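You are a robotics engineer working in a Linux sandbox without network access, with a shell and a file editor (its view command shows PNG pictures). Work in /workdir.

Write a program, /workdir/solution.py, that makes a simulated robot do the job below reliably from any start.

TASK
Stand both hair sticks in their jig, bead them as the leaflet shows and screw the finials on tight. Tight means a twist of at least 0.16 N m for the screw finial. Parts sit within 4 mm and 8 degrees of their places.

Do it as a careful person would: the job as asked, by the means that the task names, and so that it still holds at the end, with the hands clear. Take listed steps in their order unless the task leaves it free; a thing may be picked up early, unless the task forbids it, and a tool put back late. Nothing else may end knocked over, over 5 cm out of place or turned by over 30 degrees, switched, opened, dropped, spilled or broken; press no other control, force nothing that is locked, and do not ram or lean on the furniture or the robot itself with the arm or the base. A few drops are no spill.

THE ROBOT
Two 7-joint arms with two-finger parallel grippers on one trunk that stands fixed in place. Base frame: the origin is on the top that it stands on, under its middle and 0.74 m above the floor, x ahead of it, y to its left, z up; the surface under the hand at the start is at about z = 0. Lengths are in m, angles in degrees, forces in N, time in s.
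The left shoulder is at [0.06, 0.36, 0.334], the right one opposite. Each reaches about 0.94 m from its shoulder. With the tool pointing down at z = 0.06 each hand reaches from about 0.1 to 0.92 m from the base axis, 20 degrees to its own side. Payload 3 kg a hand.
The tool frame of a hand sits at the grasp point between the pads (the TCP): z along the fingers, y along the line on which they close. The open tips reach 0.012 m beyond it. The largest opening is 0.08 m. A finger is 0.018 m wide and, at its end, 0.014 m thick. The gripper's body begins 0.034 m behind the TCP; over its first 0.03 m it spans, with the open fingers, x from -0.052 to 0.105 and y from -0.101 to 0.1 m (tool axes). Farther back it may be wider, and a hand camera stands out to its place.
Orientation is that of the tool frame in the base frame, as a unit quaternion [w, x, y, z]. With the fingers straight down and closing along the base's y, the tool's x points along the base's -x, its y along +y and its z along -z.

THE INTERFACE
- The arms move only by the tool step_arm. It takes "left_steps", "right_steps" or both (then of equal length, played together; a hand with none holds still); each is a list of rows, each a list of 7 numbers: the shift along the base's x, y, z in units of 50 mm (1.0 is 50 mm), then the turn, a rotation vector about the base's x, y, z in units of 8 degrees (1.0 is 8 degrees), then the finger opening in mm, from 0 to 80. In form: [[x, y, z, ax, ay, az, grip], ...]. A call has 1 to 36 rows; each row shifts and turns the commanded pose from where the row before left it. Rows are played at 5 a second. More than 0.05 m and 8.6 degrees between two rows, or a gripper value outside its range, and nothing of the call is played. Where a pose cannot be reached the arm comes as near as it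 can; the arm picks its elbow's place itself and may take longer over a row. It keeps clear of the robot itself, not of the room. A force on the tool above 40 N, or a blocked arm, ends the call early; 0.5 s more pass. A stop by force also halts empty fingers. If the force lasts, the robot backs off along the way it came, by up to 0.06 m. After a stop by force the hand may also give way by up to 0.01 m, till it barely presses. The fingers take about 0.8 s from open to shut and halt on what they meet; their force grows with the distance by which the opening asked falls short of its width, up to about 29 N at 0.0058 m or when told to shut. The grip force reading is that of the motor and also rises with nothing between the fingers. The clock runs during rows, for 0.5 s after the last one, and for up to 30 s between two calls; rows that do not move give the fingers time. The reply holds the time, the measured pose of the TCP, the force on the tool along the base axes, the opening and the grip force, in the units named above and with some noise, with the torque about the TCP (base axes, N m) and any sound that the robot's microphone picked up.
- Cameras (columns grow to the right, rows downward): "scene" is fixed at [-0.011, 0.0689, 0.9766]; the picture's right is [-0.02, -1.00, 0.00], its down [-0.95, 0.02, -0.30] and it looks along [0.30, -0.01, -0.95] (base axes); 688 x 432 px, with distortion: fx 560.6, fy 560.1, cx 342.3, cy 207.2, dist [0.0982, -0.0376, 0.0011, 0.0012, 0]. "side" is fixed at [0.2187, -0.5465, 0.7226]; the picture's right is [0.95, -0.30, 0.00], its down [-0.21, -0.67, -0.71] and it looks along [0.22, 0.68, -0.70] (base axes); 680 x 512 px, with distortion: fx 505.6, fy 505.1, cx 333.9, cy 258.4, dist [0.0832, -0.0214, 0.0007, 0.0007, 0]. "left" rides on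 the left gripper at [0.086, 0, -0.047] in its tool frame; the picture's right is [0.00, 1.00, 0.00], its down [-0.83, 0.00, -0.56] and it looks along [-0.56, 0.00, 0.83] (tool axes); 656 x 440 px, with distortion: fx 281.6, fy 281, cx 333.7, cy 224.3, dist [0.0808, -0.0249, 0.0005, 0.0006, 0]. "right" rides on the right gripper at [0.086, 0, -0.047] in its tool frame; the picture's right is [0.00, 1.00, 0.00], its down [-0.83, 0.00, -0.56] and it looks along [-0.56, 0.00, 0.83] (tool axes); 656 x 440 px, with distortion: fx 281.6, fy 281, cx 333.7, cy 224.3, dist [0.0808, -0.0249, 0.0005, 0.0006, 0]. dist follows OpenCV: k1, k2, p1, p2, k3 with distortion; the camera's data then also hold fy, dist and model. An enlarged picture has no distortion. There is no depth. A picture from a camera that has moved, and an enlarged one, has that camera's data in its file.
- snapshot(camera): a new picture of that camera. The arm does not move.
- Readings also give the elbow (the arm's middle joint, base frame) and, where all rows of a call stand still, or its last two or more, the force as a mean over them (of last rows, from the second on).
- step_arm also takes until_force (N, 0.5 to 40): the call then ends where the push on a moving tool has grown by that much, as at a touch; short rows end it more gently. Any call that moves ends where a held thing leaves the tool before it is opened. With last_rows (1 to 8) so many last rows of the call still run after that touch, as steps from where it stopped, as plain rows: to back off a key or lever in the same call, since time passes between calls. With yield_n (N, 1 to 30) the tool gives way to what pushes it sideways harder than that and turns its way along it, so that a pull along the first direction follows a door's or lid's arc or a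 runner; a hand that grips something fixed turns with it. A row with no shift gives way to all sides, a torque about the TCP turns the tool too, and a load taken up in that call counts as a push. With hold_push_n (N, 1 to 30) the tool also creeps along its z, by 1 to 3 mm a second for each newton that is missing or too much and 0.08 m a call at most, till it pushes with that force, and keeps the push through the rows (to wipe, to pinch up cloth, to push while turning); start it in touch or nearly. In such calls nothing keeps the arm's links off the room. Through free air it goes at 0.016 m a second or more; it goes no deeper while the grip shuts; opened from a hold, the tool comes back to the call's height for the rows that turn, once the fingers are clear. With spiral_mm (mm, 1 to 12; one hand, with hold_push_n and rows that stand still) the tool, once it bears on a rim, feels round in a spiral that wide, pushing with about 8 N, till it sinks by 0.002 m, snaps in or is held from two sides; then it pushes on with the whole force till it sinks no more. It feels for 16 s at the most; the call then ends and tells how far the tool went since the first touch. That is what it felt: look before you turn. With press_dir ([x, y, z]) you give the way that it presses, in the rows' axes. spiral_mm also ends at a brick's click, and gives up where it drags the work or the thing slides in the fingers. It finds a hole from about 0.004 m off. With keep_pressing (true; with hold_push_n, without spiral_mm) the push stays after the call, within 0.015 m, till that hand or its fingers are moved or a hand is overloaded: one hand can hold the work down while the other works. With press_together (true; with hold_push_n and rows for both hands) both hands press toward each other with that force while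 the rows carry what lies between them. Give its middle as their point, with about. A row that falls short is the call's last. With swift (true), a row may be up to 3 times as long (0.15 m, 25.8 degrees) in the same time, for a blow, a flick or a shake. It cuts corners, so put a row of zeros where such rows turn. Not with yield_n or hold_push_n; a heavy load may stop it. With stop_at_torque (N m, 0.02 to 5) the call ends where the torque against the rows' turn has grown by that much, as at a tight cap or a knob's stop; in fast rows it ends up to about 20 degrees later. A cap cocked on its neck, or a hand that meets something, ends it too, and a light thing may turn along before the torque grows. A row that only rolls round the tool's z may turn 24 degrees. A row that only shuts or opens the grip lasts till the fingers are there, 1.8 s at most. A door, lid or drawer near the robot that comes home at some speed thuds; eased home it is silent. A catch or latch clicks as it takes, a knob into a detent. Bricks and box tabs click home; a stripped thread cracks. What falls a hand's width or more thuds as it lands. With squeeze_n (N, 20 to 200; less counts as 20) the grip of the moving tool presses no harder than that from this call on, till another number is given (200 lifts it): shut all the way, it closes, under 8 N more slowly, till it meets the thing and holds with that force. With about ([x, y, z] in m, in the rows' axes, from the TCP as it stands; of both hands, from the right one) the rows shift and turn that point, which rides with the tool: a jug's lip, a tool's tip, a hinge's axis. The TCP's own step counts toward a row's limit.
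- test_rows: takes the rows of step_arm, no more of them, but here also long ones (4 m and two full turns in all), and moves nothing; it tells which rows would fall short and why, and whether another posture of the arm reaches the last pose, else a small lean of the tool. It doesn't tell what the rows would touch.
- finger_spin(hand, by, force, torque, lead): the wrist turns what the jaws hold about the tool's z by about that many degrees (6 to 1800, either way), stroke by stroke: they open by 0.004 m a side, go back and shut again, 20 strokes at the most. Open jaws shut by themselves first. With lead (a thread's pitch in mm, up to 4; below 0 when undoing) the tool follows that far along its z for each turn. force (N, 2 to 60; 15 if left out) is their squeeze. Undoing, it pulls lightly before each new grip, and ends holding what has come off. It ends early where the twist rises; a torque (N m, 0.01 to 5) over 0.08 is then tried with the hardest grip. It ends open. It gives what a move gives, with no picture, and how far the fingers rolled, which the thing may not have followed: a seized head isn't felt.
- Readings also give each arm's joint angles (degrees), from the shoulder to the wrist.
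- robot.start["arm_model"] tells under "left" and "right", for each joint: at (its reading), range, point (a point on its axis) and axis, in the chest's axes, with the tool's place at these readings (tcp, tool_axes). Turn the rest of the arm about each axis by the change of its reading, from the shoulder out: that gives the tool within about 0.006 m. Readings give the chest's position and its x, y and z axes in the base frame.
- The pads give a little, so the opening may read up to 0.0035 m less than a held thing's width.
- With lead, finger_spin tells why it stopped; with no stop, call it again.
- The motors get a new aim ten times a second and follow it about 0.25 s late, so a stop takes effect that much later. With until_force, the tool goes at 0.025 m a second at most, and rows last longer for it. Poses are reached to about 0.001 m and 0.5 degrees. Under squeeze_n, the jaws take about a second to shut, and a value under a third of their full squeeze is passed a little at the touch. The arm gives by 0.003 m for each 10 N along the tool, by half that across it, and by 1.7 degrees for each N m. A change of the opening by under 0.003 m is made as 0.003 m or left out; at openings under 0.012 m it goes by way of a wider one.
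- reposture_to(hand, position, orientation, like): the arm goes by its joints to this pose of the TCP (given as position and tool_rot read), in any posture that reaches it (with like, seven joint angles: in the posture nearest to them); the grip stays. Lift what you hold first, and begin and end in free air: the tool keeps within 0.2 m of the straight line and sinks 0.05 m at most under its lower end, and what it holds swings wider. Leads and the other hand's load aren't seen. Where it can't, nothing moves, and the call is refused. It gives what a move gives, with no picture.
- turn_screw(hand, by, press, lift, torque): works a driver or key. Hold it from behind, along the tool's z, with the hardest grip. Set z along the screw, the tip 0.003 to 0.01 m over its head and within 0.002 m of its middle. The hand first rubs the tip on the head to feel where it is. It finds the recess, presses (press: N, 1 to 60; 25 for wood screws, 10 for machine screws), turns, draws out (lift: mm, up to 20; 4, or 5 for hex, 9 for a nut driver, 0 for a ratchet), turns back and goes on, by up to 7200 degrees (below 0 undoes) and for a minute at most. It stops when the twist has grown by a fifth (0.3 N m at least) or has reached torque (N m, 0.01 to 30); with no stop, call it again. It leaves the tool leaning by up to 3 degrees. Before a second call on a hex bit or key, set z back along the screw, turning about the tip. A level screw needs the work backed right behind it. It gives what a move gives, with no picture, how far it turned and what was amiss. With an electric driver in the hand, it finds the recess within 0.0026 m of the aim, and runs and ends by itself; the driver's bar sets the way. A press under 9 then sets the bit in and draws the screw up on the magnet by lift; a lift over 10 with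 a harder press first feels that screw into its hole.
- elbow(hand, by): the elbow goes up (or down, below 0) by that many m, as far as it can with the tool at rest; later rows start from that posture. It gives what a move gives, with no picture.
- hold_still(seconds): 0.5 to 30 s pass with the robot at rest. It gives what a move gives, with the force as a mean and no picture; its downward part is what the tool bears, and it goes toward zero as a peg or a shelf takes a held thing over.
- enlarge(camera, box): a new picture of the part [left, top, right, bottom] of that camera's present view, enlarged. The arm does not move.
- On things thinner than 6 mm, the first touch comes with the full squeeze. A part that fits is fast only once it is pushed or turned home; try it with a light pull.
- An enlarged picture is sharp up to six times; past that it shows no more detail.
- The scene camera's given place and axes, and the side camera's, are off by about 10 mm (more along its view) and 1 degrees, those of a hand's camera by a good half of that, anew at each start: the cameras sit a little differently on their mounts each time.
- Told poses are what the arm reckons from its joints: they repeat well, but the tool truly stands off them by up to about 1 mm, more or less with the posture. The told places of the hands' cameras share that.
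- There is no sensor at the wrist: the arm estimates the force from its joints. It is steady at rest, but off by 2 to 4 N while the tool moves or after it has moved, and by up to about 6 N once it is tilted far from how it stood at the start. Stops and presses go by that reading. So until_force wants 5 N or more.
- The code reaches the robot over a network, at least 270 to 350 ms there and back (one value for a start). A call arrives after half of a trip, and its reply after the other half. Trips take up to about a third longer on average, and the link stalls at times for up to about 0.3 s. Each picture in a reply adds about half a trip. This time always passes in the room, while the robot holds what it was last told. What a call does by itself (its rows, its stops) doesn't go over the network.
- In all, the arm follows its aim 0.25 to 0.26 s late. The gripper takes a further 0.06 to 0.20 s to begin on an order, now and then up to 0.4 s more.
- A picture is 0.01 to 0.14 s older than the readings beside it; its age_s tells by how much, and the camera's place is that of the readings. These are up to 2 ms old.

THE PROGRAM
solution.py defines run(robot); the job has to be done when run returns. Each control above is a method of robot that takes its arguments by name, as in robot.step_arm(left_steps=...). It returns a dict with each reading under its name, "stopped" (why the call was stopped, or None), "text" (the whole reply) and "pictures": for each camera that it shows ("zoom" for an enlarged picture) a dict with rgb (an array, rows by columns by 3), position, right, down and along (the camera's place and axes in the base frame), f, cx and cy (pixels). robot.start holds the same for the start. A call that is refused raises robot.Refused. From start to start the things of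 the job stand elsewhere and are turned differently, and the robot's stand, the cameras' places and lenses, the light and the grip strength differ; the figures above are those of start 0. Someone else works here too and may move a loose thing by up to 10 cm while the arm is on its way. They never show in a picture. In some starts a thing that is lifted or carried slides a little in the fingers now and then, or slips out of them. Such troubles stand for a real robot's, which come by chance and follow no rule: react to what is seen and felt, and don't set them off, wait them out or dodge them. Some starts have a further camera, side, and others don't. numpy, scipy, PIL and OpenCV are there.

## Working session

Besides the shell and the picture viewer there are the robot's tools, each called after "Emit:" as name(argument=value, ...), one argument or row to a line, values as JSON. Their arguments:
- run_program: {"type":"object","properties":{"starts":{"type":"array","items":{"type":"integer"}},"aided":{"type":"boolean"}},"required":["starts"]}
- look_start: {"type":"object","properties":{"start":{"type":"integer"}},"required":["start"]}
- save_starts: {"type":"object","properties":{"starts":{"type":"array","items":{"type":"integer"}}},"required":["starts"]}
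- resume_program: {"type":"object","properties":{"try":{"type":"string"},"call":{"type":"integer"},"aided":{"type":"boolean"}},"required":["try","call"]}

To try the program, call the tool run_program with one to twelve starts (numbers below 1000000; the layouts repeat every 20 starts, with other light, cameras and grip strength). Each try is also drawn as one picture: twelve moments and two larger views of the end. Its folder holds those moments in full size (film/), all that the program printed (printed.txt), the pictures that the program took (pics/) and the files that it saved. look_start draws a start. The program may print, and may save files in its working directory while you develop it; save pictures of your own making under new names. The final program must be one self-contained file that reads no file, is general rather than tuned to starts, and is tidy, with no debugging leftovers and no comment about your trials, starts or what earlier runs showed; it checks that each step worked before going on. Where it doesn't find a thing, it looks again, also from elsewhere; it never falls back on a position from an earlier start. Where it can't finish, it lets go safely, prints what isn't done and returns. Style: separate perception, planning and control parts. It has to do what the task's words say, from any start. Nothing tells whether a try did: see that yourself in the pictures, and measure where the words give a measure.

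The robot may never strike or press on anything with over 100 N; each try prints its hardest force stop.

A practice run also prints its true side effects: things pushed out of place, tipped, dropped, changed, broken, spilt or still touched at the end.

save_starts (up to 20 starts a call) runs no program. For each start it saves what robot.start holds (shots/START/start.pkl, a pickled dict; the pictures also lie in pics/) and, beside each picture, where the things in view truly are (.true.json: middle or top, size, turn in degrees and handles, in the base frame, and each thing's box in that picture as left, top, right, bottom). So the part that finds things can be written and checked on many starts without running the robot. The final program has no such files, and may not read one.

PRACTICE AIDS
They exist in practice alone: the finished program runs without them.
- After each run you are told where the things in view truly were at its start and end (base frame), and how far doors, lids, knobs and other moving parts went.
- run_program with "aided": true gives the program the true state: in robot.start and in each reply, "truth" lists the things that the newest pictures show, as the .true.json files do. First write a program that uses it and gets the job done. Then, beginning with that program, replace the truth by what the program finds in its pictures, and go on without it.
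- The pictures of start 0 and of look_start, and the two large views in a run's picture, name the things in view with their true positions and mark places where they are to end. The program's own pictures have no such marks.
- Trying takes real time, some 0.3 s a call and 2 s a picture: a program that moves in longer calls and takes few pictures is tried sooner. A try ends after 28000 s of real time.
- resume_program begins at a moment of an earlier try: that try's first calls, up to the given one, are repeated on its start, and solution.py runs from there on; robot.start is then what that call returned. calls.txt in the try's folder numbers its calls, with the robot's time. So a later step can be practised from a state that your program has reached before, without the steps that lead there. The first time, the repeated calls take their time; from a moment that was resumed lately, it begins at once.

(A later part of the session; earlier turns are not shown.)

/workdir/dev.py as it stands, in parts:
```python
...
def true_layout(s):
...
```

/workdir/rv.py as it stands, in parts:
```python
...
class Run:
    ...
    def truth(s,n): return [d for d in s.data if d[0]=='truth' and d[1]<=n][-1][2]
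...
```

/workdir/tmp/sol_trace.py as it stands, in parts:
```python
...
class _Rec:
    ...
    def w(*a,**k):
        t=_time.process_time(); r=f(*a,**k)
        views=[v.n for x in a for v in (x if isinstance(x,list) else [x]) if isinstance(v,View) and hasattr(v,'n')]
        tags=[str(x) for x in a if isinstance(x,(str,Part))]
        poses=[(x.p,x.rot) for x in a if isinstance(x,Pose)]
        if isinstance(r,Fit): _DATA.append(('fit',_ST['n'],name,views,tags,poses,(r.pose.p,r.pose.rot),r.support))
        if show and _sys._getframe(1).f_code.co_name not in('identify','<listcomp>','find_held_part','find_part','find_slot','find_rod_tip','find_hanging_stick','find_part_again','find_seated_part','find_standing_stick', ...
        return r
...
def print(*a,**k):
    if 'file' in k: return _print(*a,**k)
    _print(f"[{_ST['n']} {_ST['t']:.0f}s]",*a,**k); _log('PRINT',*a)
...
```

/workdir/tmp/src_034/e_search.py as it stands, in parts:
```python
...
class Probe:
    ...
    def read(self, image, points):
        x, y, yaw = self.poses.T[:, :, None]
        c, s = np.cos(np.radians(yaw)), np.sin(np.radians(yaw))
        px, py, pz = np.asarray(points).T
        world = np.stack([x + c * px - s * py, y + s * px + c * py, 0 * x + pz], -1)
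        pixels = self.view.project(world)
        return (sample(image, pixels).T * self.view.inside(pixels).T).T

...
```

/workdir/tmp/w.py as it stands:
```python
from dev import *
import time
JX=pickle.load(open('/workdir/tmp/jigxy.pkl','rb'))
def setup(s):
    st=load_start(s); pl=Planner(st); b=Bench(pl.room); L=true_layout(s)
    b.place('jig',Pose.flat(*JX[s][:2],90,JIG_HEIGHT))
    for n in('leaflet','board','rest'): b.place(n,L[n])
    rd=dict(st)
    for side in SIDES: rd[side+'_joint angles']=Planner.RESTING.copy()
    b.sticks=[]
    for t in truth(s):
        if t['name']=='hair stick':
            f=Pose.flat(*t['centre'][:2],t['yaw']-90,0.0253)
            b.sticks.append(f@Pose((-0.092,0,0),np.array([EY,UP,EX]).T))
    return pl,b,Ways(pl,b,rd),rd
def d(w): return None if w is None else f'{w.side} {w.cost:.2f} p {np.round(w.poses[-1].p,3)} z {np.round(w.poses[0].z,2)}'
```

```bash
cd /workdir && cat tv.py | head -30; grep -v '^\[[0-9 .]*\]  \. ' runs/035_start0/trace.txt | awk -F'[][]' '{split($2,a," "); if (a[1]>=575 && a[1]<=920) print}' | cut -c1-190 | grep -v "search\|find_stray_part.*sup 0.[0-5]" | head -90
```

```text
import re,sys,glob
f=sorted(glob.glob(f'/workdir/runs/{sys.argv[1]}*/trace.txt'))[0]; a,b=int(sys.argv[2]),int(sys.argv[3]); mode=sys.argv[4] if len(sys.argv)>4 else ''
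for l in open(f):
    m=re.match(r'\[ *(\d+)',l)
    if not m or not a<=int(m[1])<=b: continue
    if 's' in mode and ' . ' in l and 'stopped' not in l: continue
    l=re.sub(r'(\d\.\d\d\d)\d+',r'\1',l.rstrip()); l=re.sub(r'stops so far: .*? N','',l); l=re.sub(' +',' ',l)
    l=l.replace('the force on the tool changed by as much as was asked','FORCE').replace('; the commanded pose is now the measured one','')
    print(l[:int(sys.argv[5]) if len(sys.argv)>5 else 170])
[581 1062.4] to_look  way left cost 0.03 n 2 p (240.0 -99.9 232.2) z [ 0.    0.21 -0.98] j [ 68.   4.   2. 127.  -5.  60. -17.] 0.5s
[589 1070.6] to_look  way left cost 0.03 n 2 p (325.1 -94.3 232.2) z [ 0.    0.21 -0.98] j [ 57.   9.   5. 121.  -7.  61. -24.] 0.5s
[597 1079.8] to_look  way left cost 0.15 n 2 p (469.2 65.6 215.9) z [-0.01  0.01 -1.  ] j [  35.    2.    1.  134.    0.   44. -174.] 0.5s
[602 1091.8] find_stray_part gold spacer bead [602] sup 0.62 p (216.6 294.5 14.4) z [0.731 0.679 0.071] yaw 118.1 0.4s
[604 1091.8] find_stray_part gold spacer bead [604] sup 0.60 p (212.8 297.5 11.6) z [ 0.545  0.835 -0.072] yaw 162.4 0.4s
[606 1091.8] to_look  way left cost 0.16 n 2 p (440.9 -126.5 215.9) z [ 0.01 -0.01 -1.  ] j [ 47.  19.   5. 111.  -2.  49.  24.] 0.3s
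[615 1104.7] to_look  None 0.0s
[615 1104.7] to_look  way left cost 0.14 n 2 p (262.2 -100.5 215.9) z [-0.01  0.   -1.  ] j [  61.    2.    5.  135.    1.   43. -114.] 0.4s
[624 1116.6] to_look  way left cost 0.29 n 2 p (248.3 15.4 215.9) z [-0.01  0.01 -1.  ] j [  53.  -16.    9.  155.    4.   42. -181.] 0.5s
[632 1125.8] to_look  way left cost 0.20 n 2 p (379.0 -236.3 215.9) z [-0.01 -0.01 -1.  ] j [ 55.  29.   8.  96.  -4.  55. -56.] 0.2s
[641 1137.1] to_look  way left cost 0.09 n 2 p (461.8 -276.3 215.9) z [ 0.01 -0.01 -1.  ] j [54. 44.  6. 71. -4. 65. -0.] 0.2s
[649 1147.0] to_look  way left cost 0.45 n 2 p (462.2 339.5 215.9) z [-0.01  0.   -1.  ] j [   7.  -14.   -4.  153.   -1.   42. -176.] 0.8s
[658 1162.7] find_stray_part gold spacer bead [658] sup 0.68 p (295.9 45.2 76.8) z [-0.765  0.645 -0.012] yaw -127.6 0.6s
[659 1162.7] to_look  way left cost 0.06 n 2 p (505.1 396.7 215.9) z [-0.   -0.01 -1.  ] j [  0.  -7.  -5. 146.   0.  41. -95.] 0.4s
[667 1173.2] to_look  way left cost 2.78 n 2 p (179.0 -236.3 215.9) z [-0.01 -0.01 -1.  ] j [ 78.  17.   0. 113.   1.  49. -42.] 0.2s
[676 1185.6] to_look  way right cost 0.68 n 2 p (269.2 285.6 215.9) z [-0.01  0.01 -1.  ] j [ 63.  30.  10.  95.  -5.  56. -75.] 0.4s
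[687 1202.1] to_look  way left cost 1.67 n 2 p (376.6 439.6 232.2) z [-0.11 -0.18 -0.98] j [-17. -26.  -1. 159.  10.  56.  36.] 0.4s
[697 1217.0] to_look  way left cost 0.11 n 2 p (585.1 453.4 232.2) z [-0.   -0.21 -0.98] j [-14.   6.   1. 126.  15.  51.  67.] 0.4s
[700 1226.2] to_look  None 0.2s
[700 1226.2] PRINT Trouble at 'thread a gold spacer bead on the left stick': cannot find a gold spacer bead
[702 1230.5] to_look  way right cost 0.18 n 2 p (298.2 53.4 314.0) z [ 0.05  0.09 -0.99] j [ 60. -14.   0. 138.   0.  50.   0.] 0.8s
[708 1238.2] find_seated_part gold spacer bead [706, 708] sup 0.24 p (280.0 123.7 179.9) z [0. 0. 1.] yaw 0.0 0.1s
[708 1238.2] to_look  way left cost 0.62 n 2 p (222.0 -125.6 182.0) z [-0.05  0.09 -0.99] j [ 68.   9.   4. 130.   1.  47.  11.] 0.7s
[717 1251.0] board ['gold finial', 'gold finial']
[717 1251.0] to_look  way left cost 0.04 n 2 p (322.7 -80.5 215.9) z [ 0.01  0.   -1.  ] j [ 60.   3.  -1. 134.  -1.  43.  60.] 0.7s
[721 1257.4] find_stray_part gold spacer bead [721] sup 0.90 p (247.8 79.5 9.7) z [ 0.011 -0.004 -1.   ] yaw -180.0 0.8s
[721 1257.4] to_look  None 0.4s
[721 1257.4] to_look  way right cost 0.94 n 2 p (198.7 30.5 124.9) z [ 0.14  0.   -0.99] j [ 70.   2.   1. 155. -20.  22.  88.] 0.6s
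[730 1274.6] find_stray_part gold spacer bead [728, 730] sup 0.93 p (248.4 79.6 9.7) z [ 0.006  0.001 -1.   ] yaw 180.0 1.5s
[730 1274.6] to_take_part gold spacer bead  None 0.9s
[730 1274.6] to_fetch_part gold spacer bead  None 14.2s
[730 1274.6] PRINT Trouble at 'thread a gold spacer bead on the left stick': neither arm can reach there
[734 1299.3] to_look  way right cost 0.18 n 2 p (298.2 53.4 314.0) z [ 0.05  0.09 -0.99] j [ 60. -14.  -0. 138.  -0.  50.   0.] 0.6s
[740 1307.0] find_seated_part gold spacer bead [738, 740] sup 0.27 p (280.1 123.1 180.1) z [-0. -0.  1.] yaw 0.0 0.1s
[740 1307.0] to_look  way left cost 0.62 n 2 p (222.0 -125.6 182.0) z [-0.05  0.09 -0.99] j [ 71.   9.   1. 130.   2.  47.  10.] 0.6s
[749 1320.2] board ['gold finial', 'gold finial']
[749 1320.2] to_look  way left cost 0.04 n 2 p (322.7 -80.5 215.9) z [ 0.01  0.   -1.  ] j [ 61.   3.  -2. 134.  -1.  43.  60.] 0.7s
[753 1326.2] find_stray_part gold spacer bead [753] sup 0.88 p (247.9 79.2 1.5) z [-0.01   0.002  1.   ] yaw 30.0 0.6s
[753 1326.2] to_look  None 0.4s
[753 1326.2] to_look  way right cost 1.04 n 2 p (198.7 30.1 124.8) z [ 0.14  0.   -0.99] j [ 95.   2. -25. 155. -18.  22.  87.] 0.5s
[762 1343.3] find_stray_part gold spacer bead [760, 762] sup 0.94 p (248.7 79.8 1.3) z [-0.001 -0.003  1.   ] yaw 30.0 1.1s
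[762 1343.3] to_take_part gold spacer bead  None 0.7s
[762 1343.3] to_fetch_part gold spacer bead  None 11.6s
[762 1343.3] PRINT Trouble at 'thread a gold spacer bead on the left stick': neither arm can reach there
[765 1363.2] to_look  way right cost 0.18 n 2 p (298.2 53.4 314.0) z [ 0.05  0.09 -0.99] j [ 60. -14.  -0. 138.  -0.  50.   0.] 0.6s
[771 1370.8] find_seated_part gold spacer bead [769, 771] sup 0.19 p (279.9 123.3 179.9) z [-0. -0.  1.] yaw -0.0 0.1s
[771 1370.8] to_look  way left cost 0.62 n 2 p (222.0 -125.6 182.0) z [-0.05  0.09 -0.99] j [ 69.   9.   3. 130.   1.  47.  10.] 0.6s
[780 1385.4] board ['gold finial', 'gold finial']
[780 1385.4] to_look  way left cost 0.04 n 2 p (322.7 -80.5 215.9) z [ 0.01  0.   -1.  ] j [ 59.   3.   1. 134.  -1.  43.  60.] 0.7s
[784 1391.5] find_stray_part gold spacer bead [784] sup 0.87 p (248.0 79.3 9.8) z [ 0.012 -0.004 -1.   ] yaw -180.0 0.6s
[784 1391.5] to_look  None 0.4s
[784 1391.5] to_look  way right cost 0.98 n 2 p (199.0 30.3 124.9) z [ 0.14  0.   -0.99] j [ 44.   2.  26. 155. -21.  23.  90.] 0.5s
[793 1408.6] find_stray_part gold spacer bead [791, 793] sup 0.93 p (248.5 79.7 1.4) z [ 0.001 -0.002  1.   ] yaw 15.0 0.9s
[793 1408.6] to_take_part gold spacer bead  None 0.6s
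[793 1408.6] to_fetch_part gold spacer bead  None 10.0s
[793 1408.6] PRINT Trouble at 'thread a gold spacer bead on the left stick': neither arm can reach there
[796 1427.3] to_look  way right cost 0.18 n 2 p (298.2 53.4 314.0) z [ 0.05  0.09 -0.99] j [ 61. -14.  -1. 138.  -0.  50.   0.] 0.6s
[802 1434.8] find_seated_part gold spacer bead [800, 802] sup 0.17 p (283.1 122.3 180.1) z [0. 0. 1.] yaw -0.0 0.1s
[802 1434.8] to_look  way left cost 0.62 n 2 p (222.0 -124.6 182.0) z [-0.05  0.09 -0.99] j [ 70.   9.   1. 130.   1.  47.  10.] 0.7s
[811 1450.1] board ['gold finial', 'gold finial']
[811 1450.1] to_look  way left cost 0.04 n 2 p (322.7 -80.5 215.9) z [ 0.01  0.   -1.  ] j [ 61.   3.  -1. 134.  -1.  43.  60.] 0.8s
[815 1456.5] find_stray_part gold spacer bead [815] sup 0.89 p (247.8 79.2 9.8) z [ 0.013 -0.005 -1.   ] yaw -180.0 0.8s
[815 1456.5] to_look  None 0.5s
[815 1456.5] to_look  way right cost 1.30 n 2 p (214.5 130.2 130.1) z [ 0.49 -0.   -0.87] j [ 78.  14.  -0. 135. -53.  36. -58.] 0.6s
[824 1472.5] find_stray_part gold spacer bead [822, 824] sup 0.65 p (249.2 79.7 0.8) z [-0.032 -0.014  0.999] yaw 30.0 1.5s
[824 1472.5] to_look  way right cost 0.15 n 2 p (477.6 -60.4 232.2) z [ 0.11 -0.18 -0.98] j [ 40.   3.  -1. 131. -16.  49. -71.] 0.7s
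[833 1480.0] to_look  way right cost 0.28 n 2 p (344.2 -61.8 215.9) z [-0.01 -0.01 -1.  ] j [  46.  -12.    1.  151.    1.   42. -164.] 0.7s
[841 1491.9] to_look  way right cost 0.04 n 2 p (429.2 -57.2 215.9) z [-0.01 -0.01 -1.  ] j [  39.   -2.    0.  139.    0.   43. -171.] 0.9s
[846 1501.9] find_stray_part gold spacer bead [846] sup 0.62 p (212.9 -176.8 25.1) z [-0.296  0.95   0.096] yaw 177.5 0.7s
[848 1501.9] find_stray_part gold spacer bead [848] sup 0.63 p (209.5 -189.8 18.7) z [-0.429  0.902  0.057] yaw -166.4 0.9s
[849 1501.9] to_look  way right cost 0.07 n 2 p (448.3 15.4 215.9) z [-0.01  0.01 -1.  ] j [ 43.   7.   0. 128.   1.  45. -77.] 0.8s
[857 1513.6] to_look  way right cost 0.08 n 2 p (556.6 -200.4 232.2) z [-0.11 -0.18 -0.98] j [ 28.   8.  -8. 123.  -8.  59. -35.] 0.4s
[865 1523.7] to_look  None 0.0s
[865 1523.7] to_look  way left cost 0.66 n 2 p (229.2 -57.2 215.9) z [-0.01 -0.01 -1.  ] j [ 64.  -6.   4. 145.   2.  41. -84.] 0.6s
[876 1539.4] to_look  way left cost 0.27 n 2 p (248.3 15.4 215.9) z [-0.01  0.01 -1.  ] j [  58.  -16.    3.  155.    1.   42. -180.] 0.9s
[885 1552.5] to_look  way left cost 0.18 n 2 p (379.0 -236.3 215.9) z [-0.01 -0.01 -1.  ] j [ 61.  29.   1.  96.   0.  55. -59.] 0.2s
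[894 1565.1] to_look  way left cost 0.09 n 2 p (461.8 -276.3 215.9) z [ 0.01 -0.01 -1.  ] j [59. 44. -2. 71.  1. 65. -3.] 0.2s
[902 1573.8] to_look  way left cost 0.45 n 2 p (462.2 339.5 215.9) z [-0.01  0.   -1.  ] j [   5.  -14.   -2.  153.   -1.   42. -177.] 0.5s
[910 1589.1] find_stray_part gold spacer bead [910] sup 0.75 p (295.4 44.9 76.8) z [-0.763  0.646 -0.015] yaw -127.1 0.4s
[910 1589.1] to_look  way left cost 0.18 n 2 p (247.2 14.2 204.2) z [-0.14  0.24 -0.96] j [ 62.  -6.  -0. 144.   0.  58.   1.] 0.5s
[915 1602.3] PRINT Trouble at 'thread a gold spacer bead on the left stick': the left hand did not get there: stopped in row 3 (left hand): the force on the tool passed its limit at 43 N (th
[919 1610.1] to_look  way right cost 0.18 n 2 p (298.2 53.4 314.0) z [ 0.05  0.09 -0.99] j [ 60. -14.  -0. 138.  -0.  50.   0.] 0.5s
```

```bash
cd /workdir && python3 tv.py 035_start0 900 917 s 230
```

```text
[900 1573.8] find_stray_part gold spacer bead [900] sup 0.00 p (393.4 -405.6 9.2) z [ 0.853 0.512 -0.098] yaw 140.9 0.4s
[901 1573.8] find_stray_part gold spacer bead [901] sup 0.00 p (411.0 -384.1 13.6) z [ 1. 0.003 -0.014] yaw 93.1 0.4s
[902 1573.8] find_stray_part gold spacer bead [902] sup 0.00 p (419.2 -514.4 9.4) z [-1. 0.002 0.002] yaw -90.6 0.4s
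[902 1573.8] to_look way left cost 0.45 n 2 p (462.2 339.5 215.9) z [-0.01 0. -1. ] j [ 5. -14. -2. 153. -1. 42. -177.] 0.5s
[908 1589.1] find_stray_part gold spacer bead [908] sup 0.00 p (295.0 395.2 14.2) z [0.266 0.962 0.062] yaw 151.6 0.4s
[909 1589.1] find_stray_part gold spacer bead [909] sup 0.46 p (286.5 388.3 10.5) z [0.247 0.969 0.012] yaw 163.1 0.4s
[910 1589.1] find_stray_part gold spacer bead [910] sup 0.75 p (295.4 44.9 76.8) z [-0.763 0.646 -0.015] yaw -127.1 0.4s
[910 1589.1] to_look way left cost 0.18 n 2 p (247.2 14.2 204.2) z [-0.14 0.24 -0.96] j [ 62. -6. -0. 144. 0. 58. 1.] 0.5s
[915 1602.3] . l step measure_stray/look_twice (269.8 29.1 205.1) g21.8 F [-6.1, -4.3, 1.8] Mz -0.2 gf 0.2 stopped in row 3 (left hand): the force on the tool passed its limit at 43 N (the readings are from after the stop)
[915 1602.3] PRINT Trouble at 'thread a gold spacer bead on the left stick': the left hand did not get there: stopped in row 3 (left hand): the force on the tool passed its limit at 43 N (the readings are from after the stop)
```

```bash
cd /workdir && python3 tv.py 035_start13 540 803 s 175 | grep -v "sup 0.[0-5]\|search\|to_look\|seated" | head -60; python3 tv.py 035_start13 789 800 x 200
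```

```text
[540 1124.4] find_held_part red round bead [540] sup 0.81 p (2.9 0.0 10.6) z [-0.138 0. -0.99 ] yaw 180.0 0.3s
[546 1135.2] ===== thread a gold spacer bead on the left stick
[553 1144.2] board ['gold finial', 'gold finial']
[561 1157.6] find_stray_part gold spacer bead [561] sup 0.82 p (247.2 80.7 8.8) z [ 0.029 -0.027 -0.999] yaw 165.0 0.6s
[567 1169.5] find_stray_part gold spacer bead [565, 567] sup 0.95 p (247.5 80.1 8.5) z [ 0.01 0.001 -1. ] yaw 165.0 1.4s
[567 1169.5] to_take_part gold spacer bead None 0.7s
[567 1169.5] to_fetch_part gold spacer bead way right cost 4.35 n 2 p (241.4 80.1 48.7) z [ 0.21 -0. -0.98] j [ 108. 27. -33. 143. 12. 12. -114.] 4.5s
[572 1186.9] PRINT Trouble at 'thread a gold spacer bead on the left stick': the gold spacer bead is no longer where it was
[591 1220.5] board ['gold finial', 'gold finial']
[599 1232.6] find_stray_part gold spacer bead [599] sup 0.86 p (247.1 80.8 8.9) z [ 0.028 -0.031 -0.999] yaw 165.0 0.7s
[605 1244.5] find_stray_part gold spacer bead [603, 605] sup 0.95 p (247.4 80.3 8.7) z [ 0.008 0.002 -1. ] yaw 180.0 1.4s
[605 1244.5] to_take_part gold spacer bead None 0.8s
[605 1244.5] to_fetch_part gold spacer bead way left cost 6.18 n 2 p (241.4 80.3 48.7) z [ 0.21 -0. -0.98] j [ -5. -95. 111. 161. 109. 76. -168.] 4.6s
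[608 1260.9] PRINT Trouble at 'thread a gold spacer bead on the left stick': the left arm finds no way there
[623 1300.3] board ['gold finial', 'gold finial']
[631 1312.0] find_stray_part gold spacer bead [631] sup 0.87 p (247.4 80.6 0.5) z [-0.034 0.025 0.999] yaw 15.0 0.6s
[637 1325.1] find_stray_part gold spacer bead [635, 637] sup 0.95 p (247.0 80.2 8.8) z [ 0.004 0. -1. ] yaw 165.0 1.2s
[637 1325.1] to_take_part gold spacer bead None 0.7s
[637 1325.1] to_fetch_part gold spacer bead way right cost 7.36 n 2 p (241.2 80.3 48.6) z [ 0.21 -0. -0.98] j [ 108. 27. -33. 143. 12. 12. -114.] 8.2s
[644 1348.9] PRINT Trouble at 'thread a gold spacer bead on the left stick': the gold spacer bead is no longer where it was
[664 1381.2] board ['gold finial', 'gold finial']
[672 1392.6] find_stray_part gold spacer bead [672] sup 0.83 p (247.3 80.9 8.6) z [ 0.033 -0.024 -0.999] yaw 165.0 0.5s
[678 1403.9] find_stray_part gold spacer bead [676, 678] sup 0.95 p (247.3 80.3 8.5) z [ 0.004 0. -1. ] yaw 180.0 1.0s
[678 1403.9] to_take_part gold spacer bead None 0.6s
[678 1403.9] to_fetch_part gold spacer bead way left cost 9.16 n 2 p (241.2 80.3 48.6) z [ 0.21 -0. -0.98] j [ 80. 23. -7. 142. 143. -15. 110.] 3.5s
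[689 1447.2] PRINT Trouble at 'thread a gold spacer bead on the left stick': the gold spacer bead is no longer where it was
[710 1484.7] board ['gold finial', 'gold finial']
[718 1497.3] find_stray_part gold spacer bead [718] sup 0.83 p (247.4 81.0 0.1) z [-0.034 0.022 0.999] yaw 15.0 0.8s
[726 1514.4] find_stray_part gold spacer bead [724, 726] sup 0.95 p (247.5 80.4 0.4) z [-0.015 0.001 1. ] yaw 15.0 1.5s
[726 1514.4] to_take_part gold spacer bead None 0.8s
[726 1514.4] to_fetch_part gold spacer bead way left cost 9.16 n 2 p (241.2 80.4 48.6) z [ 0.21 -0. -0.98] j [ -5. -95. 111. 161. 109. 76. -168.] 4.8s
[730 1530.0] PRINT Trouble at 'thread a gold spacer bead on the left stick': the left arm finds no way there
[745 1570.9] board ['gold finial', 'gold finial']
[753 1583.2] find_stray_part gold spacer bead [753] sup 0.86 p (247.5 80.5 0.7) z [-0.029 0.028 0.999] yaw 15.0 0.4s
[759 1594.1] find_stray_part gold spacer bead [757, 759] sup 0.95 p (247.0 80.2 9.0) z [ 0.003 0.001 -1. ] yaw 165.0 0.9s
[759 1594.1] to_take_part gold spacer bead None 0.5s
[759 1594.1] to_fetch_part gold spacer bead way left cost 12.14 n 2 p (241.3 80.2 48.6) z [ 0.21 -0. -0.98] j [ 80. 23. -7. 142. 143. -15. 110.] 3.3s
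[762 1606.2] PRINT Trouble at 'thread a gold spacer bead on the left stick': the left arm finds no way there
[777 1640.3] board ['gold finial', 'gold finial']
[785 1651.6] find_stray_part gold spacer bead [785] sup 0.83 p (247.2 80.8 9.3) z [ 0.034 -0.032 -0.999] yaw 165.0 0.7s
[791 1663.9] find_stray_part gold spacer bead [789, 791] sup 0.96 p (247.0 80.2 8.8) z [ 0.013 0.001 -1. ] yaw 165.0 1.5s
[791 1663.9] to_take_part gold spacer bead None 0.8s
[791 1663.9] to_fetch_part gold spacer bead way left cost 15.18 n 2 p (241.2 80.3 48.7) z [ 0.21 -0. -0.98] j [ -5. -95. 111. 161. 109. 76. -168.] 4.8s
[798 1699.1] . l repo take_part/grasp_part (229.5 41.0 44.8) g30.4 F [0.0, -9.1, 3.6] Mz -0.74 gf 0.0 j [79, 24, -4, 139, 144, -13, 98] stopped (left hand): the force on the t
[798 1699.1] PRINT Trouble at 'thread a gold spacer bead on the left stick': the left arm was stopped on its way: stopped (left hand): the force on the tool passed its limit a
[803 1710.9] PRINT Not done: thread a gold spacer bead on the left stick; start a finial on the right stick; screw the right finial tight; start a finial on the left stick; sc
[790 1663.9] . r step measure_stray/look_twice (198.6 130.8 125.0) g30.2 F [-0.4, -0.8, -1.3] Mz 0.09 gf 0.1
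[791 1663.9] find_stray_part gold spacer bead [789, 791] sup 0.96 p (247.0 80.2 8.8) z [ 0.013 0.001 -1. ] yaw 165.0 1.5s
[791 1663.9] to_take_part gold spacer bead None 0.8s
[791 1663.9] to_fetch_part gold spacer bead way left cost 15.18 n 2 p (241.2 80.3 48.7) z [ 0.21 -0. -0.98] j [ -5. -95. 111. 161. 109. 76. -168.] 4.8s
[792 1674.2] . r repo park/park (207.5 91.3 244.4) g30.2 F [0.1, 1.3, -2.1] Mz 0.06 gf 0.0 j [57, -6, 21, 140, -30, 48, 78]
[793 1676.9] . r repo park/park (423.9 -122.6 437.1) g30.2 F [0.7, -0.3, -0.4] Mz 0.01 gf 0.1 j [29, -23, 10, 128, -15, 76, 39]
[794 1678.8] . r repo park/park (357.4 -359.7 601.2) g30.2 F [0.4, 1.1, -0.7] Mz 0.13 gf 0.1 j [0, -40, 0, 115, 0, 105, 0]
[795 1693.8] . l repo take_part/grasp_part (428.3 -88.4 504.2) g30.4 F [0.9, 2.5, 1.2] Mz -0.19 gf 0.1 j [38, -13, 2, 123, 68, 51, 47]
[796 1695.6] . l repo take_part/grasp_part (355.1 -186.8 349.2) g30.4 F [0.6, -0.2, 1.4] Mz -0.21 gf 0.1 j [48, 0, 14, 126, 102, 24, 71]
[797 1697.5] . l repo take_part/grasp_part (200.5 -131.7 151.2) g30.4 F [1.0, 0.5, 2.0] Mz -0.14 gf 0.1 j [80, 14, 2, 130, 138, -3, 93]
[798 1699.1] . l repo take_part/grasp_part (229.5 41.0 44.8) g30.4 F [0.0, -9.1, 3.6] Mz -0.74 gf 0.0 j [79, 24, -4, 139, 144, -13, 98] stopped (left hand): the force on the tool passed its limit at 4
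[798 1699.1] PRINT Trouble at 'thread a gold spacer bead on the left stick': the left arm was stopped on its way: stopped (left hand): the force on the tool passed its limit at 42 N (the readings are 
[799 1701.7] . l step back_off/withdraw (223.7 44.9 129.2) g30.4 F [-0.1, -0.2, 0.6] Mz -0.3 gf 0.1 heard: thud 
[800 1704.6] . l repo park/park (217.0 -122.0 136.1) g30.4 F [-0.7, -0.2, 0.7] Mz -0.25 gf 0.1 j [54, 17, 24, 130, 137, -4, 87] 
```

```bash
cd /workdir && python3 tv.py 035_start5 247 262 x 200; echo; python3 tv.py 035_start5 350 392 s 200| grep -v "sup 0.[0-5]\|search\|to_look\|seated"; echo;  python3 tv.py 035_start5 500 537 s 200| grep -v "sup 0.[0-5]\|search\|to_look\|seated"
```

```text
[247 537.0] find_seated_part gold spacer bead [247] sup 0.79 p (234.8 69.9 126.6) z [0. 0. 1.] yaw -0.0 0.1s
[247 537.0] ===== thread a yellow barrel bead on the right stick
[247 537.0] to_fetch_part yellow barrel bead None 26.1s
[247 537.0] PRINT no plant board 0.083 0.02
[247 537.0] to_fetch_part yellow barrel bead way left cost 3.02 n 2 p (168.6 -173.3 52.0) z [-0.2 -0.04 -0.98] j [ 33. 38. 40. 126. -25. 29. 100.] 2.6s
[248 568.8] . l repo _plant/grasp_part (394.6 -15.4 266.4) g29.6 F [-1.0, 1.3, 0.2] Mz -0.12 gf 0.1 j [59, -4, -10, 135, -4, 46, -148]
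[249 571.8] . l repo _plant/grasp_part (304.7 -217.3 73.0) g29.6 F [1.5, 1.1, 1.4] Mz -0.1 gf 0.1 j [70, 34, -2, 115, -19, 24, -115]
[250 572.9] . l step _plant/grasp_part (304.7 -217.3 73.0) g29.6 F [1.5, 1.2, 1.2] Mz -0.11 gf 0.0
[251 572.9] find_part_again yellow barrel bead [251] sup 0.97 p (303.8 -217.0 21.3) z [-0. -0. 1.] yaw 0.0 0.1s
[252 577.0] . l step grasp_part/descend (304.4 -216.9 38.2) g29.6 F [-0.9, 2.0, 2.0] Mz -0.13 gf 0.1
[253 578.8] . l step take/set_grip (304.5 -216.9 38.4) g12.9 F [-0.9, 1.9, 2.4] Mz -0.15 gf 40.1
[254 581.0] . l step _plant/grasp_part (304.1 -216.4 110.7) g12.9 F [0.1, 0.3, -0.7] Mz -0.13 gf 40.1
[255 584.6] . l repo _tb2/_plant (233.5 -214.3 159.3) g12.9 F [2.4, 1.5, -0.7] Mz -0.26 gf 40.6 j [61, 20, 12, 123, -16, 30, -15]
[256 588.3] . l repo _tb2/_plant (168.9 -173.2 52.3) g12.9 F [1.7, -0.7, 0.7] Mz -0.09 gf 39.9 j [34, 37, 39, 126, -23, 28, 98]
[257 589.5] . l step _tb2/_plant (169.3 -172.9 52.1) g12.9 F [0.8, 0.5, -0.2] Mz -0.15 gf 40.1
[258 591.7] . l step _plant/descend (168.7 -172.6 29.9) g12.9 F [1.1, 0.9, 2.5] Mz -0.1 gf 39.9 stopped in row 7 (left hand): FORCE; the commanded pose now lies on the row's line, as far along as the 
[258 591.7] PRINT Trouble at 'thread a yellow barrel bead on the right stick': the left fingers met something on their way down
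[259 594.4] . l step clear_hands/back_off (169.0 -172.6 109.7) g12.9 F [0.3, -0.4, -0.8] Mz -0.02 gf 40.3
[259 594.4] to_lay left way left cost 0.47 n 2 p (540.0 -209.9 105.0) z [-0.04 0.21 -0.98] j [ 55. 61. -7. 56. 0. 75. -29.] 0.9s
[260 597.5] . l repo put_away/lay_down (246.8 -260.9 183.1) g12.9 F [-0.7, 1.7, -0.5] Mz -0.06 gf 39.7 j [41, 34, 33, 100, -4, 56, 52]
[261 600.6] . l repo put_away/lay_down (540.1 -210.0 105.0) g12.9 F [-0.6, -0.1, 1.0] Mz -0.07 gf 40.2 j [54, 61, -6, 55, -1, 75, -28]
[262 601.7] . l step put_away/lay_down (540.2 -210.0 105.1) g12.9 F [-0.5, -0.2, 1.1] Mz -0.07 gf 40.0

[351 767.9] find_stray_part teal round bead [351] sup 0.83 p (170.7 -213.5 11.4) z [ 0.012 0.004 -1. ] yaw 165.0 0.6s
[356 776.5] find_stray_part teal round bead [354, 356] sup 0.77 p (174.4 -212.5 2.0) z [-0.029 -0.016 0.999] yaw 15.0 1.2s
[356 776.5] to_take_part teal round bead way left cost 4.48 n 2 p (173.4 -213.1 52.2) z [-0.21 0. -0.98] j [ 45. 39. 31. 116. -13. 34. 82.]; (173.6 -212.9 0.2) yaw 15.0 1.8s
[360 786.7] find_part_again teal round bead [360] sup 0.88 p (174.8 -212.5 0.2) z [-0.029 -0.016 0.999] yaw 15.0 0.1s
[361 790.0] . l step grasp_part/descend (174.9 -212.2 25.9) g29.6 F [-0.2, -0.2, 1.9] Mz -0.15 gf 0.0 stopped in row 8 (left hand): FORCE; the commanded pose now lies on the row's line, as far along a
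[361 790.0] PRINT Trouble at 'thread a teal round bead on the left stick': the left fingers met something on their way down
[376 817.3] board ['gold finial', 'gold spacer bead', 'white barrel bead', 'gold finial', 'purple round bead', 'white barrel bead']
[380 822.5] find_stray_part teal round bead [380] sup 0.84 p (170.8 -213.3 -3.6) z [-0.012 -0.002 1. ] yaw 15.0 0.8s
[385 831.3] find_stray_part teal round bead [383, 385] sup 0.82 p (173.9 -212.6 1.1) z [-0.032 -0.015 0.999] yaw 15.0 1.7s
[385 831.3] to_take_part teal round bead way left cost 4.83 n 2 p (173.3 -212.9 52.2) z [-0.21 0. -0.98] j [ 28. 49. 49. 114. -39. 40. 99.]; (173.5 -212.8 0.2) yaw 15.0 2.7s
[389 843.5] find_part_again teal round bead [389] sup 0.89 p (175.1 -212.7 0.2) z [-0.032 -0.015 0.999] yaw 15.0 0.1s
[390 846.7] . l step grasp_part/descend (175.6 -213.0 26.2) g29.6 F [0.0, 1.0, 1.1] Mz 0.06 gf 0.0 stopped in row 8 (left hand): FORCE; the commanded pose now lies on the row's line, as far along as t
[390 846.7] PRINT Trouble at 'thread a teal round bead on the left stick': the left fingers met something on their way down

[500 1048.5] find_stray_part white barrel bead [498, 500] sup 0.90 p (267.4 -254.8 1.7) z [-0.004 -0. 1. ] yaw 30.0 1.0s
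[500 1048.5] to_fetch_part white barrel bead None 15.8s
[500 1048.5] PRINT no plant jig -0.04 -0.036
[500 1048.5] to_take_part white barrel bead None 1.1s
[500 1048.5] to_fetch_part white barrel bead way left cost 2.12 n 2 p (266.9 -255.5 52.0) z [ 0.03 -0.21 -0.98] j [ 56. 40. 15. 112. -18. 19. -180.] 1.9s
[504 1075.7] find_part_again white barrel bead [504] sup 0.97 p (266.9 -253.8 0.0) z [-0.004 -0. 1. ] yaw 30.0 0.0s
[505 1079.0] . l step grasp_part/descend (267.1 -253.4 26.0) g30.3 F [-0.5, 2.2, 1.5] Mz -0.13 gf 0.1 stopped in row 9 (left hand): FORCE; the commanded pose now lies on the row's line, as far along a
[505 1079.0] PRINT Trouble at 'thread a white barrel bead on the left stick': the left fingers met something on their way down
[520 1106.5] board ['gold finial', 'gold spacer bead', 'gold finial', 'purple round bead']
[524 1111.6] find_stray_part white barrel bead [524] sup 0.60 p (56.4 -283.6 7.5) z [-0.578 0.813 -0.064] yaw -131.4 0.6s
[526 1111.6] find_stray_part white barrel bead [526] sup 0.96 p (268.3 -254.8 1.9) z [-0.001 0.005 1. ] yaw 15.0 0.8s
[531 1124.0] find_stray_part white barrel bead [529, 531] sup 0.91 p (267.4 -254.7 1.7) z [-0.004 0.004 1. ] yaw 30.0 1.5s
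[531 1124.0] to_take_part white barrel bead None 1.6s
[531 1124.0] to_fetch_part white barrel bead way left cost 2.32 n 2 p (266.9 -255.4 52.0) z [ 0.03 -0.21 -0.98] j [ 18. 61. 56. 106. -74. 42. -150.] 2.7s
[535 1136.5] find_part_again white barrel bead [535] sup 0.94 p (267.2 -253.9 0.0) z [-0.004 0.004 1. ] yaw 30.0 0.1s
[536 1139.7] . l step grasp_part/descend (267.1 -254.2 26.2) g30.3 F [-0.3, -0.6, 1.0] Mz -0.13 gf 0.0 stopped in row 8 (left hand): FORCE; the commanded pose now lies on the row's line, as far along 
[536 1139.7] PRINT Trouble at 'thread a white barrel bead on the left stick': the left fingers met something on their way down
```

```bash
cd /workdir && grep "search board" runs/035_start5/trace.txt | cut -c1-150; grep "search board" runs/035_start13/trace.txt | cut -c1-150 | head -5;  grep "search board" runs/035_start0/trace.txt | cut -c1-150 | head -5; cat rv.py; python3 - <<'E'
exec(open('tmp/w.py').read())
for s in (5,13,0): print(s,true_layout(s)['board'].p,true_layout(s)['board'].yaw,[t for t in truth(s) if t['name']=='bead board'])
E
```

```text
[166  345.3] search board [166] 0.973; (273.0 -173.0 0.0) yaw -80.0 0.3s
[204  434.7] search board [204] 0.941; (274.0 -175.0 0.0) yaw 100.0 0.3s
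[279  634.0] search board [279] 0.942; (274.0 -175.0 0.0) yaw -80.0 0.4s
[344  760.2] search board [344] 0.958; (276.0 -171.0 0.0) yaw -82.0 0.2s
[373  813.8] search board [373] 0.958; (276.0 -171.0 0.0) yaw 98.0 0.4s
[404  873.4] search board [404] 0.958; (274.0 -170.0 0.0) yaw 99.0 0.2s
[460  982.2] search board [460] 0.960; (275.0 -172.0 0.0) yaw 99.0 0.3s
[486 1029.1] search board [486] 0.962; (274.0 -169.0 0.0) yaw -82.0 0.2s
[517 1103.1] search board [517] 0.967; (275.0 -169.0 0.0) yaw 98.0 0.3s
[549 1164.8] search board [549] 0.962; (275.0 -169.0 0.0) yaw 98.0 0.3s
[580 1226.8] search board [580] 0.965; (275.0 -170.0 0.0) yaw -82.0 0.3s
[611 1289.6] search board [611] 0.966; (275.0 -170.0 0.0) yaw 98.0 0.2s
[645 1351.3] search board [645] 0.966; (275.0 -170.0 0.0) yaw -82.0 0.2s
[676 1410.6] search board [676] 0.964; (274.0 -169.0 0.0) yaw -82.0 0.2s
[115  209.9] search board [115] 0.922; (195.0 -122.0 0.0) yaw 110.0 0.4s
[180  366.6] search board [180] 0.961; (194.0 -124.0 0.0) yaw 110.0 0.3s
[227  448.7] search board [227] 0.904; (195.0 -122.0 0.0) yaw -69.0 0.4s
[251  513.4] search board [251] 0.904; (195.0 -122.0 0.0) yaw -69.0 0.3s
[276  581.3] search board [276] 0.904; (195.0 -122.0 0.0) yaw 111.0 0.4s
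[118  222.1] search board [118] 0.973; (282.0 -146.0 0.0) yaw 113.0 0.3s
[174  347.4] search board [174] 0.966; (280.0 -147.0 0.0) yaw -66.0 0.2s
[224  435.7] search board [224] 0.913; (283.0 -147.0 0.0) yaw -65.0 0.2s
[315  600.5] search board [315] 0.979; (281.0 -146.0 0.0) yaw 114.0 0.4s
[369  701.4] search board [369] 0.979; (281.0 -146.0 0.0) yaw 114.0 0.4s
exec(open('/workdir/dev.py').read())
class Run:
    def __init__(s,name):
        s.dir=sorted(glob.glob(f'/workdir/runs/{name}*'))[0]
        calls=[l.split() for l in open(s.dir+'/calls.txt')]
        ns=[int(c[0]) for c in calls if c[3] in('snapshot','enlarge')]
        fs=sorted(f for f in glob.glob(s.dir+'/pics/*.png') if not os.path.basename(f).startswith('000'))
        fs.sort(key=lambda f:int(os.path.basename(f).split('_')[0]))
        s.files=dict(zip(ns,fs)); s.data=pickle.load(open(s.dir+'/data.pkl','rb'))
        s.views={d[1]:d for d in s.data if d[0]=='view'}
    def img(s,n): return cv2.imread(s.files[n])
    def view(s,n):
        j=json.load(open(s.files[n][:-4]+'.json')); j['rgb']=cv2.cvtColor(s.img(n),cv2.COLOR_BGR2RGB)
        v=View(j)
        if n in s.views:
            d=s.views[n]; v.pose=Pose(*d[3]); v.tool=Pose(*d[4]); v.boxes=d[5]
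        v.n=n; return v
    def fits(s,name=None): return [d for d in s.data if d[0]=='fit' and name in(None,d[2])]
    def truth(s,n): return [d for d in s.data if d[0]=='truth' and d[1]<=n][-1][2]
    def show(s,*ns,cols=2,scale=1.0): montage([s.img(n) for n in ns],'/workdir/tmp/m.png',cols,scale)
def draw(v,shape,pose,img=None,col=(0,255,0)):
    img=bgr(v.rgb).copy() if img is None else img
    pts,_=outline_in(v,shape,pose)
    for p in v.project(pose(pts)) if len(pts) else []: cv2.circle(img,(int(round(p[0])),int(round(p[1]))),0,col,-1)
    return img
import re
def steps_of(r):
    out=[]
    for l in open(r.dir+'/trace.txt'):
        m=re.match(r'\[ *(\d+) .*===== (.*)',l)
        if m: out.append((int(m[1]),m[2]))
    return out
def step_at(r,n): return [t for k,t in steps_of(r) if k<n][-1]
def beads_at(r,n):
    done=[t for k,t in steps_of(r) if k<n][:-1]
    return {name:[p for nm,p in BEADING if nm==name and f"thread a {p} on the {name} stick" in done][:sum(t.startswith('thread') and t.endswith(name+' stick') for t in done)] for name in SLOTS}
def all_runs(pat='02[67]'): return [Run(os.path.basename(d)) for d in sorted(glob.glob(f'/workdir/runs/{pat}_*')) if os.path.exists(d+'/data.pkl')]
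5 [ 0.2719 -0.1723  0.    ] -80.0 []
13 [ 0.1922 -0.1242  0.    ] -69.0 []
0 [ 0.2811 -0.1469  0.    ] -66.0 [{'name': 'bead board', 'centre': [0.281, -0.147, 0.013], 'size': [0.15, 0.19, 0.025], 'yaw': -66.0, 'tilt': 0, 'foot_top_z': [0.0, 0.025], 'box': [-8, -7, 20, 26]}]
```

```bash
cd /workdir && cat src/gb_find.py
```

```text
# ======================================================================================
# Perception: finding the kit's things in close pictures
# ======================================================================================

FIXED = 0.01
GLARE = np.log(250)

# How a stick may lie: the height of its middle and the play in that (mm), its slope, and what speaks against it.
STICK_LIES = (24.7, 0, 0, 0.0), (5.5, 0, 1.5, 0.0), (20, 20, 12, 0.06)


def find(views, shape, guess, spans, blur, spread, pivot=ORIGIN, **options):
    """Scans the surroundings of a guess for a shape, then fits it."""
    sightings = [(view, shape) for view in views]
    return fit_outline(sightings, scan(sightings, guess, grid(*spans), blur, pivot), spread, pivot, **options)


def find_jig(views, guess):
    rough = scan([(views[0], JIG_SHAPE)], guess, grid((0, 27, 1.5), (1, 27, 1.5), (5, 4, 1)), 0.8)
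    return fit_outline([(view, JIG_SHAPE) for view in views], rough, (5, 5, 3, FIXED, FIXED, 3))


def stick_ends(stick):
    return stick(np.array([ORIGIN, UP * STICK_LENGTH]))


def laid_stick(flat, height=15 * MM):
    """The stick's pose from the flat pose that the search gives for it."""
    return flat @ Pose((-STICK_LENGTH / 2, 0, height), np.array([EY, UP, EX]).T)


def stick_candidates(view, near):
    """Flat poses at which a view seems to show a lying stick, one for each line."""
    flats = []
    for _, flat in search(view, "stick", near, 0.22):
        if not any(np.all(abs(other.inverse()(flat.p)[:2]) < (0.1, 0.008)) for other in flats):
            flats.append(flat)
    return flats


def find_lying_stick(views, flat):
    """A stick on the rails, on the table or, if it plainly is, anyhow propped; on its blade's face or on its edge."""
    best, most = None, -1.0
    for end, (height, play, slope, doubt) in itertools.product((0, 180), STICK_LIES):
        moves = grid((0, 10, 2), (1, play, 4), (2, 12, 3), (3, slope, 4), (4, 2, 1))
        guess = laid_stick(flat @ Pose.flat(0, 0, end), height * MM)
        rough = scan([(view, STICK_SHAPE) for view in views], guess, moves, 1.3, STICK_MIDDLE)
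        for roll, shape in ((0, STICK_SHAPE), (90, EDGEWISE_SHAPE)):
            spread = 4, play / 4 + 1, 4, slope / 2 + 0.1, 4, FIXED
            fit = fit_outline([(view, shape) for view in views], rough, spread, STICK_MIDDLE, reaches=(8, 6, 4, 3, 2))
            if fit.support - doubt - roll / 2000 > most:
                best, most = Fit(fit.pose @ Pose.flat(0, 0, roll), fit.support), fit.support - doubt - roll / 2000
    return best


def find_hanging_stick(wide, close, guess, pivot):
    """A stick in the other hand's fingers, which hold it at the pivot. It counts as rolled only if it plainly is."""
    spans = (3, 14, 0.7), (4, 14, 0.7), (2, 10, 2.5)
    rough = find(wide, BLADE_SHAPE, guess, spans, 1.5, (4, 4, 4, 2, 2, FIXED), pivot).pose
    fit = partial(fit_outline, [(view, BLADE_SHAPE) for view in wide + close], reaches=(6, 4, 3, 2))
    steady = fit(rough, (2, 2, 2, 1, 1, FIXED))
    rolls = (-28, -14, 14, 28, 90)
    rolled = max((fit(steady.pose @ Pose.flat(0, 0, roll), (2, 2, 2, 1, 1, FIXED)) for roll in rolls),
                 key=lambda fit: fit.support)
    return rolled if rolled.support > steady.support + 0.12 else steady


def find_slot(wide, close, jig, slot):
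    """The mouth of one slot, by the whole jig and then by its own rim."""
    whole = find(wide, JIG_SHAPE, jig, ((0, 3, 1), (1, 3, 1), (2, 2, 1)), 0.6, (2, 2, 2, FIXED, FIXED, 0.5))
    sightings = [(view, SLOT_SHAPE) for view in close]
    rim = fit_outline(sightings, whole.pose @ slot, (0.3, 0.3, 0.1, FIXED, FIXED, FIXED), reaches=(4, 3, 2))
    return Fit(rim.pose, whole.support)


def find_rod_tip(views, guess, bare, bead=None):
    """The tip of a standing stick, of whose rod the given length is bare. Its top bead tells where to look, too."""
    shape = rod_shape(min(bare - 1.5 * MM, 25 * MM))
    spans = (0, 5, 0.4), (1, 5, 0.4), (2, 1.5, 0.5)
    fits = [find(views, shape, guess, spans, 0.25, (2, 2, 1, 1, 1, FIXED), reaches=(6, 4, 3, 2))]
    if bead:
        rise = UP * (bare + bead.height)
        guess = find_part(views, bead, guess.shifted(-rise), (5, 5, 1.5)).pose.shifted(rise)
        spans = (0, 0.8, 0.4), (1, 0.8, 0.4)
        fits.append(find(views, shape, guess, spans, 0.25, (0.4, 0.4, 0.2, 1, 1, FIXED), reaches=(4, 3, 2)))
    fit = max(fits, key=lambda fit: fit.support)
    return Fit(Pose(fit.pose.p), fit.support)


def colour_miss(views, part, pose):
    """How far the colour within a part's outline is from that part's own. Glare is left out."""
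    middle, seen = pose(part.middle), [np.zeros((0, 3))]
    for view in views:
        rim = pose(outline_in(view, PART_SHAPES[part.kind], pose)[0])
        radii = np.linalg.norm(view.project(rim) - view.project(middle), axis=1) / view.scale(middle)
        rim = rim[radii > 0.35 * part.width]
        if len(rim):
            seen += [sample(view.logs, view.project(middle + share * (rim - middle))) for share in (0.6, 0.8)]
    seen = np.concatenate(seen)
    if not len(seen):
        return np.inf
    seen = seen[seen[:, 1] <= max(GLARE, np.quantile(seen[:, 1], 0.25))]
    return float(part.unlike(np.median(seen[:, ::2] - seen[:, 1:2], 0)))


def find_part(views, part, guess, shifts, tilts=(0, 0), blur=0.3):
    """A part near its guessed pose; `shifts` (mm) and `tilts` (degrees) tell how near, by its axes.

    The support is zero where the colour is another.
    """
    spans = [(axis, half, 1.4 * blur) for axis, half in enumerate(shifts) if half > 1]
    spans += [(3 + axis, half, 4) for axis, half in enumerate(tilts) if half > 4]
    spread = [*np.clip(shifts, 0.1, 2), *np.clip(tilts, FIXED, 5), FIXED]
    fit = find(views, PART_SHAPES[part.kind], guess, spans, blur, spread, part.middle)
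    if part is FINIAL:
        fit = find(views, PART_SHAPES[part.kind], fit.pose, [(5, 15, 2)], blur / 2, spread[:5] + [3], part.middle)
    return fit if colour_miss(views, part, fit.pose) < 0.85 else Fit(fit.pose, 0.0)


def identify(views, foot):
    """The part that stands upright about here and its fit, or None."""
    likely = [part for part in PARTS if colour_miss(views, part, foot) < 1.5]
    fits = [(part, find_part(views, part, foot, (3.5, 3.5, 0.3), blur=0.4)) for part in likely]
    fits = [(part, fit) for part, fit in fits if fit.support > 0.66]
    return max(fits, key=lambda pair: pair[1].support - 0.2 * colour_miss(views, pair[0], pair[1].pose), default=None)


def find_held_part(view, part, expected):
    """A part between the fingers, in the tool's frame. It is taken as not turned unless it plainly is."""
    view = view.from_tool()
    bore = unit(expected.z * (1, 0, 1))
    guess = Pose(expected(part.middle) * (1, 0, 1), np.array([np.cross(EY, bore), EY, bore]).T) @ Pose(-part.middle)
    steady = find_part([view], part, guess, (2.5, 1.0, 2.5))
    loose = max(find_part([view], part, guess, (3, 1.0, 3), (3, 16), blur=0.4),
                find_part([view], part, guess, (7, 1.0, 7), (3, 32), blur=0.5), key=lambda fit: fit.support)
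    turned_far = angle_between(loose.pose.z, steady.pose.z) > 3 and loose.support > steady.support + 0.04
    return loose if turned_far or loose.support > steady.support + 0.15 else steady


def stray_candidates(view, part, spots):
    """Those of the spots at which a view shows a small thing of a part's colour, the likeliest first."""
    spots = spots[view.inside(view.project(spots), 6)]
    ahead = unit(spots - view.pose.p)
    right = unit(np.cross(ahead, view.pose.y))
    angles = np.radians(range(0, 360, 30))[:, None, None]
    spokes = np.cos(angles) * right + np.sin(angles) * np.cross(ahead, right)
    inner, outer = (sample(view.logs, view.project(spots + radius * MM * spokes)) for radius in (5.5, 12))
    own = np.clip(1.3 - 0.6 * part.unlike(inner[..., ::2] - inner[..., 1:2]), 0, 1)
    step = np.linalg.norm(inner - outer, axis=-1)
    if part.colour == "white":
        step = step * (inner[..., 2] > outer[..., 2])
    scores = (own * step / (step + 0.25)).mean(0)
    found = []
    while len(found) < 30 and len(spots) and scores.max() > 0.33:
        found.append(spots[np.argmax(scores)])
        scores[np.linalg.norm(spots - found[-1], axis=1) < 0.014] = 0
    return [spot for spot in found if not view.hides(spot[None])[0]]


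def find_stray_part(views, part, middle):
    """A part that lies anyhow, with its middle near a point."""
    shape, size = PART_SHAPES[part.kind], MM * views[0].scale(middle)

    def settled(views, guess, shift, tilt, *reaches):
        spread = shift, shift, shift, tilt, tilt, tilt if part is FINIAL else FIXED
        pixels = np.maximum(np.array(reaches) * size, 2)
        return fit_outline([(view, shape) for view in views], guess, spread, part.middle, pixels)

    def judged(guess):
        pose = settled(views, guess, 2, 8, 1, 0.7, 0.5).pose
        support = np.mean([settled([view], pose, 0.2, 1, 0.7, 0.4, 0.2).support for view in views])
        return Fit(pose, float(support) * (min(colour_miss([view], part, pose) for view in views) < 0.9))

    def worth(fit):
        return (fit.support - 0.4) * sum(len(outline_in(view, shape, fit.pose)[0]) for view in views) ** 0.5

    tilts = (90, 132) if part is FINIAL else (79, 101) if part.kind == "round bead" else (90,)
    yaws = range(0, 360 if part is FINIAL else 180, 15)
    lies = [*itertools.product((0, 180), (0, 15)), *itertools.product(tilts, yaws)]
    guesses = [Pose(middle, turn(UP, yaw) @ turn(EY, tilt) @ turn(UP, 15)) @ Pose(-part.middle) for tilt, yaw in lies]
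    moves = grid((0, 5, 1), (1, 5, 1), (2, 5, 1))
    guesses = [scan([(view, shape) for view in views], guess, moves, 0.6, part.middle) for guess in guesses]
    fits = sorted((settled(views, guess, 2, 8, 1.5, 0.8) for guess in guesses[4:]), key=worth)
    return max((judged(pose) for pose in guesses[:4] + [fit.pose for fit in fits[-5:]]), key=worth)


def grounded(pose, shape, height, eye):
    """A shape's pose moved along the line of sight till it rests at a height, if it nearly does."""
    gap = pose(shape.hull)[:, 2].min() - height
    sight = unit(pose.p - eye)
    return pose.shifted(-gap * sight / sight[2]) if abs(gap) < 4 * MM else pose


def find_standing_stick(views, guess):
    return find(views, STOOD_SHAPE, guess, ((0, 4, 1), (1, 4, 1), (2, 8, 1)), 0.7, (2, 2, 2, 1, 1, 5), UP * COLLAR_TOP)


def find_stick_again(view, guess):
    spans = (0, 3, 0.7), (1, 3, 0.7), (2, 3, 1)
    return find([view], STICK_SHAPE, guess, spans, 0.6, (1, 1, 1, 0.3, 0.3, FIXED), STICK_MIDDLE)


def find_part_again(view, part, guess):
    """A part that has at most been shifted a little on what it rests on."""
    fit = find_part([view], part, guess, (4, 4, 0.3) if abs(guess.z[2]) > 0.97 else (3, 3, 3))
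    middle = guess(part.middle)
    return Fit(guess.shifted(view.at_height(view.project(fit.pose(part.middle)), middle[2]) - middle), fit.support)


def find_seated_part(views, part, seat):
    """A part on a standing stick; a finial may still be some turns above its seat."""
    if part is FINIAL:
        return find_part(views, part, seat.shifted(2.5 * MM * UP), (7, 7, 3.5) if len(views) > 1 else (5, 5, 3.5))
    return max((find_part([view], part, seat, (5, 5, 0.5)) for view in views), key=lambda fit: fit.support)
```

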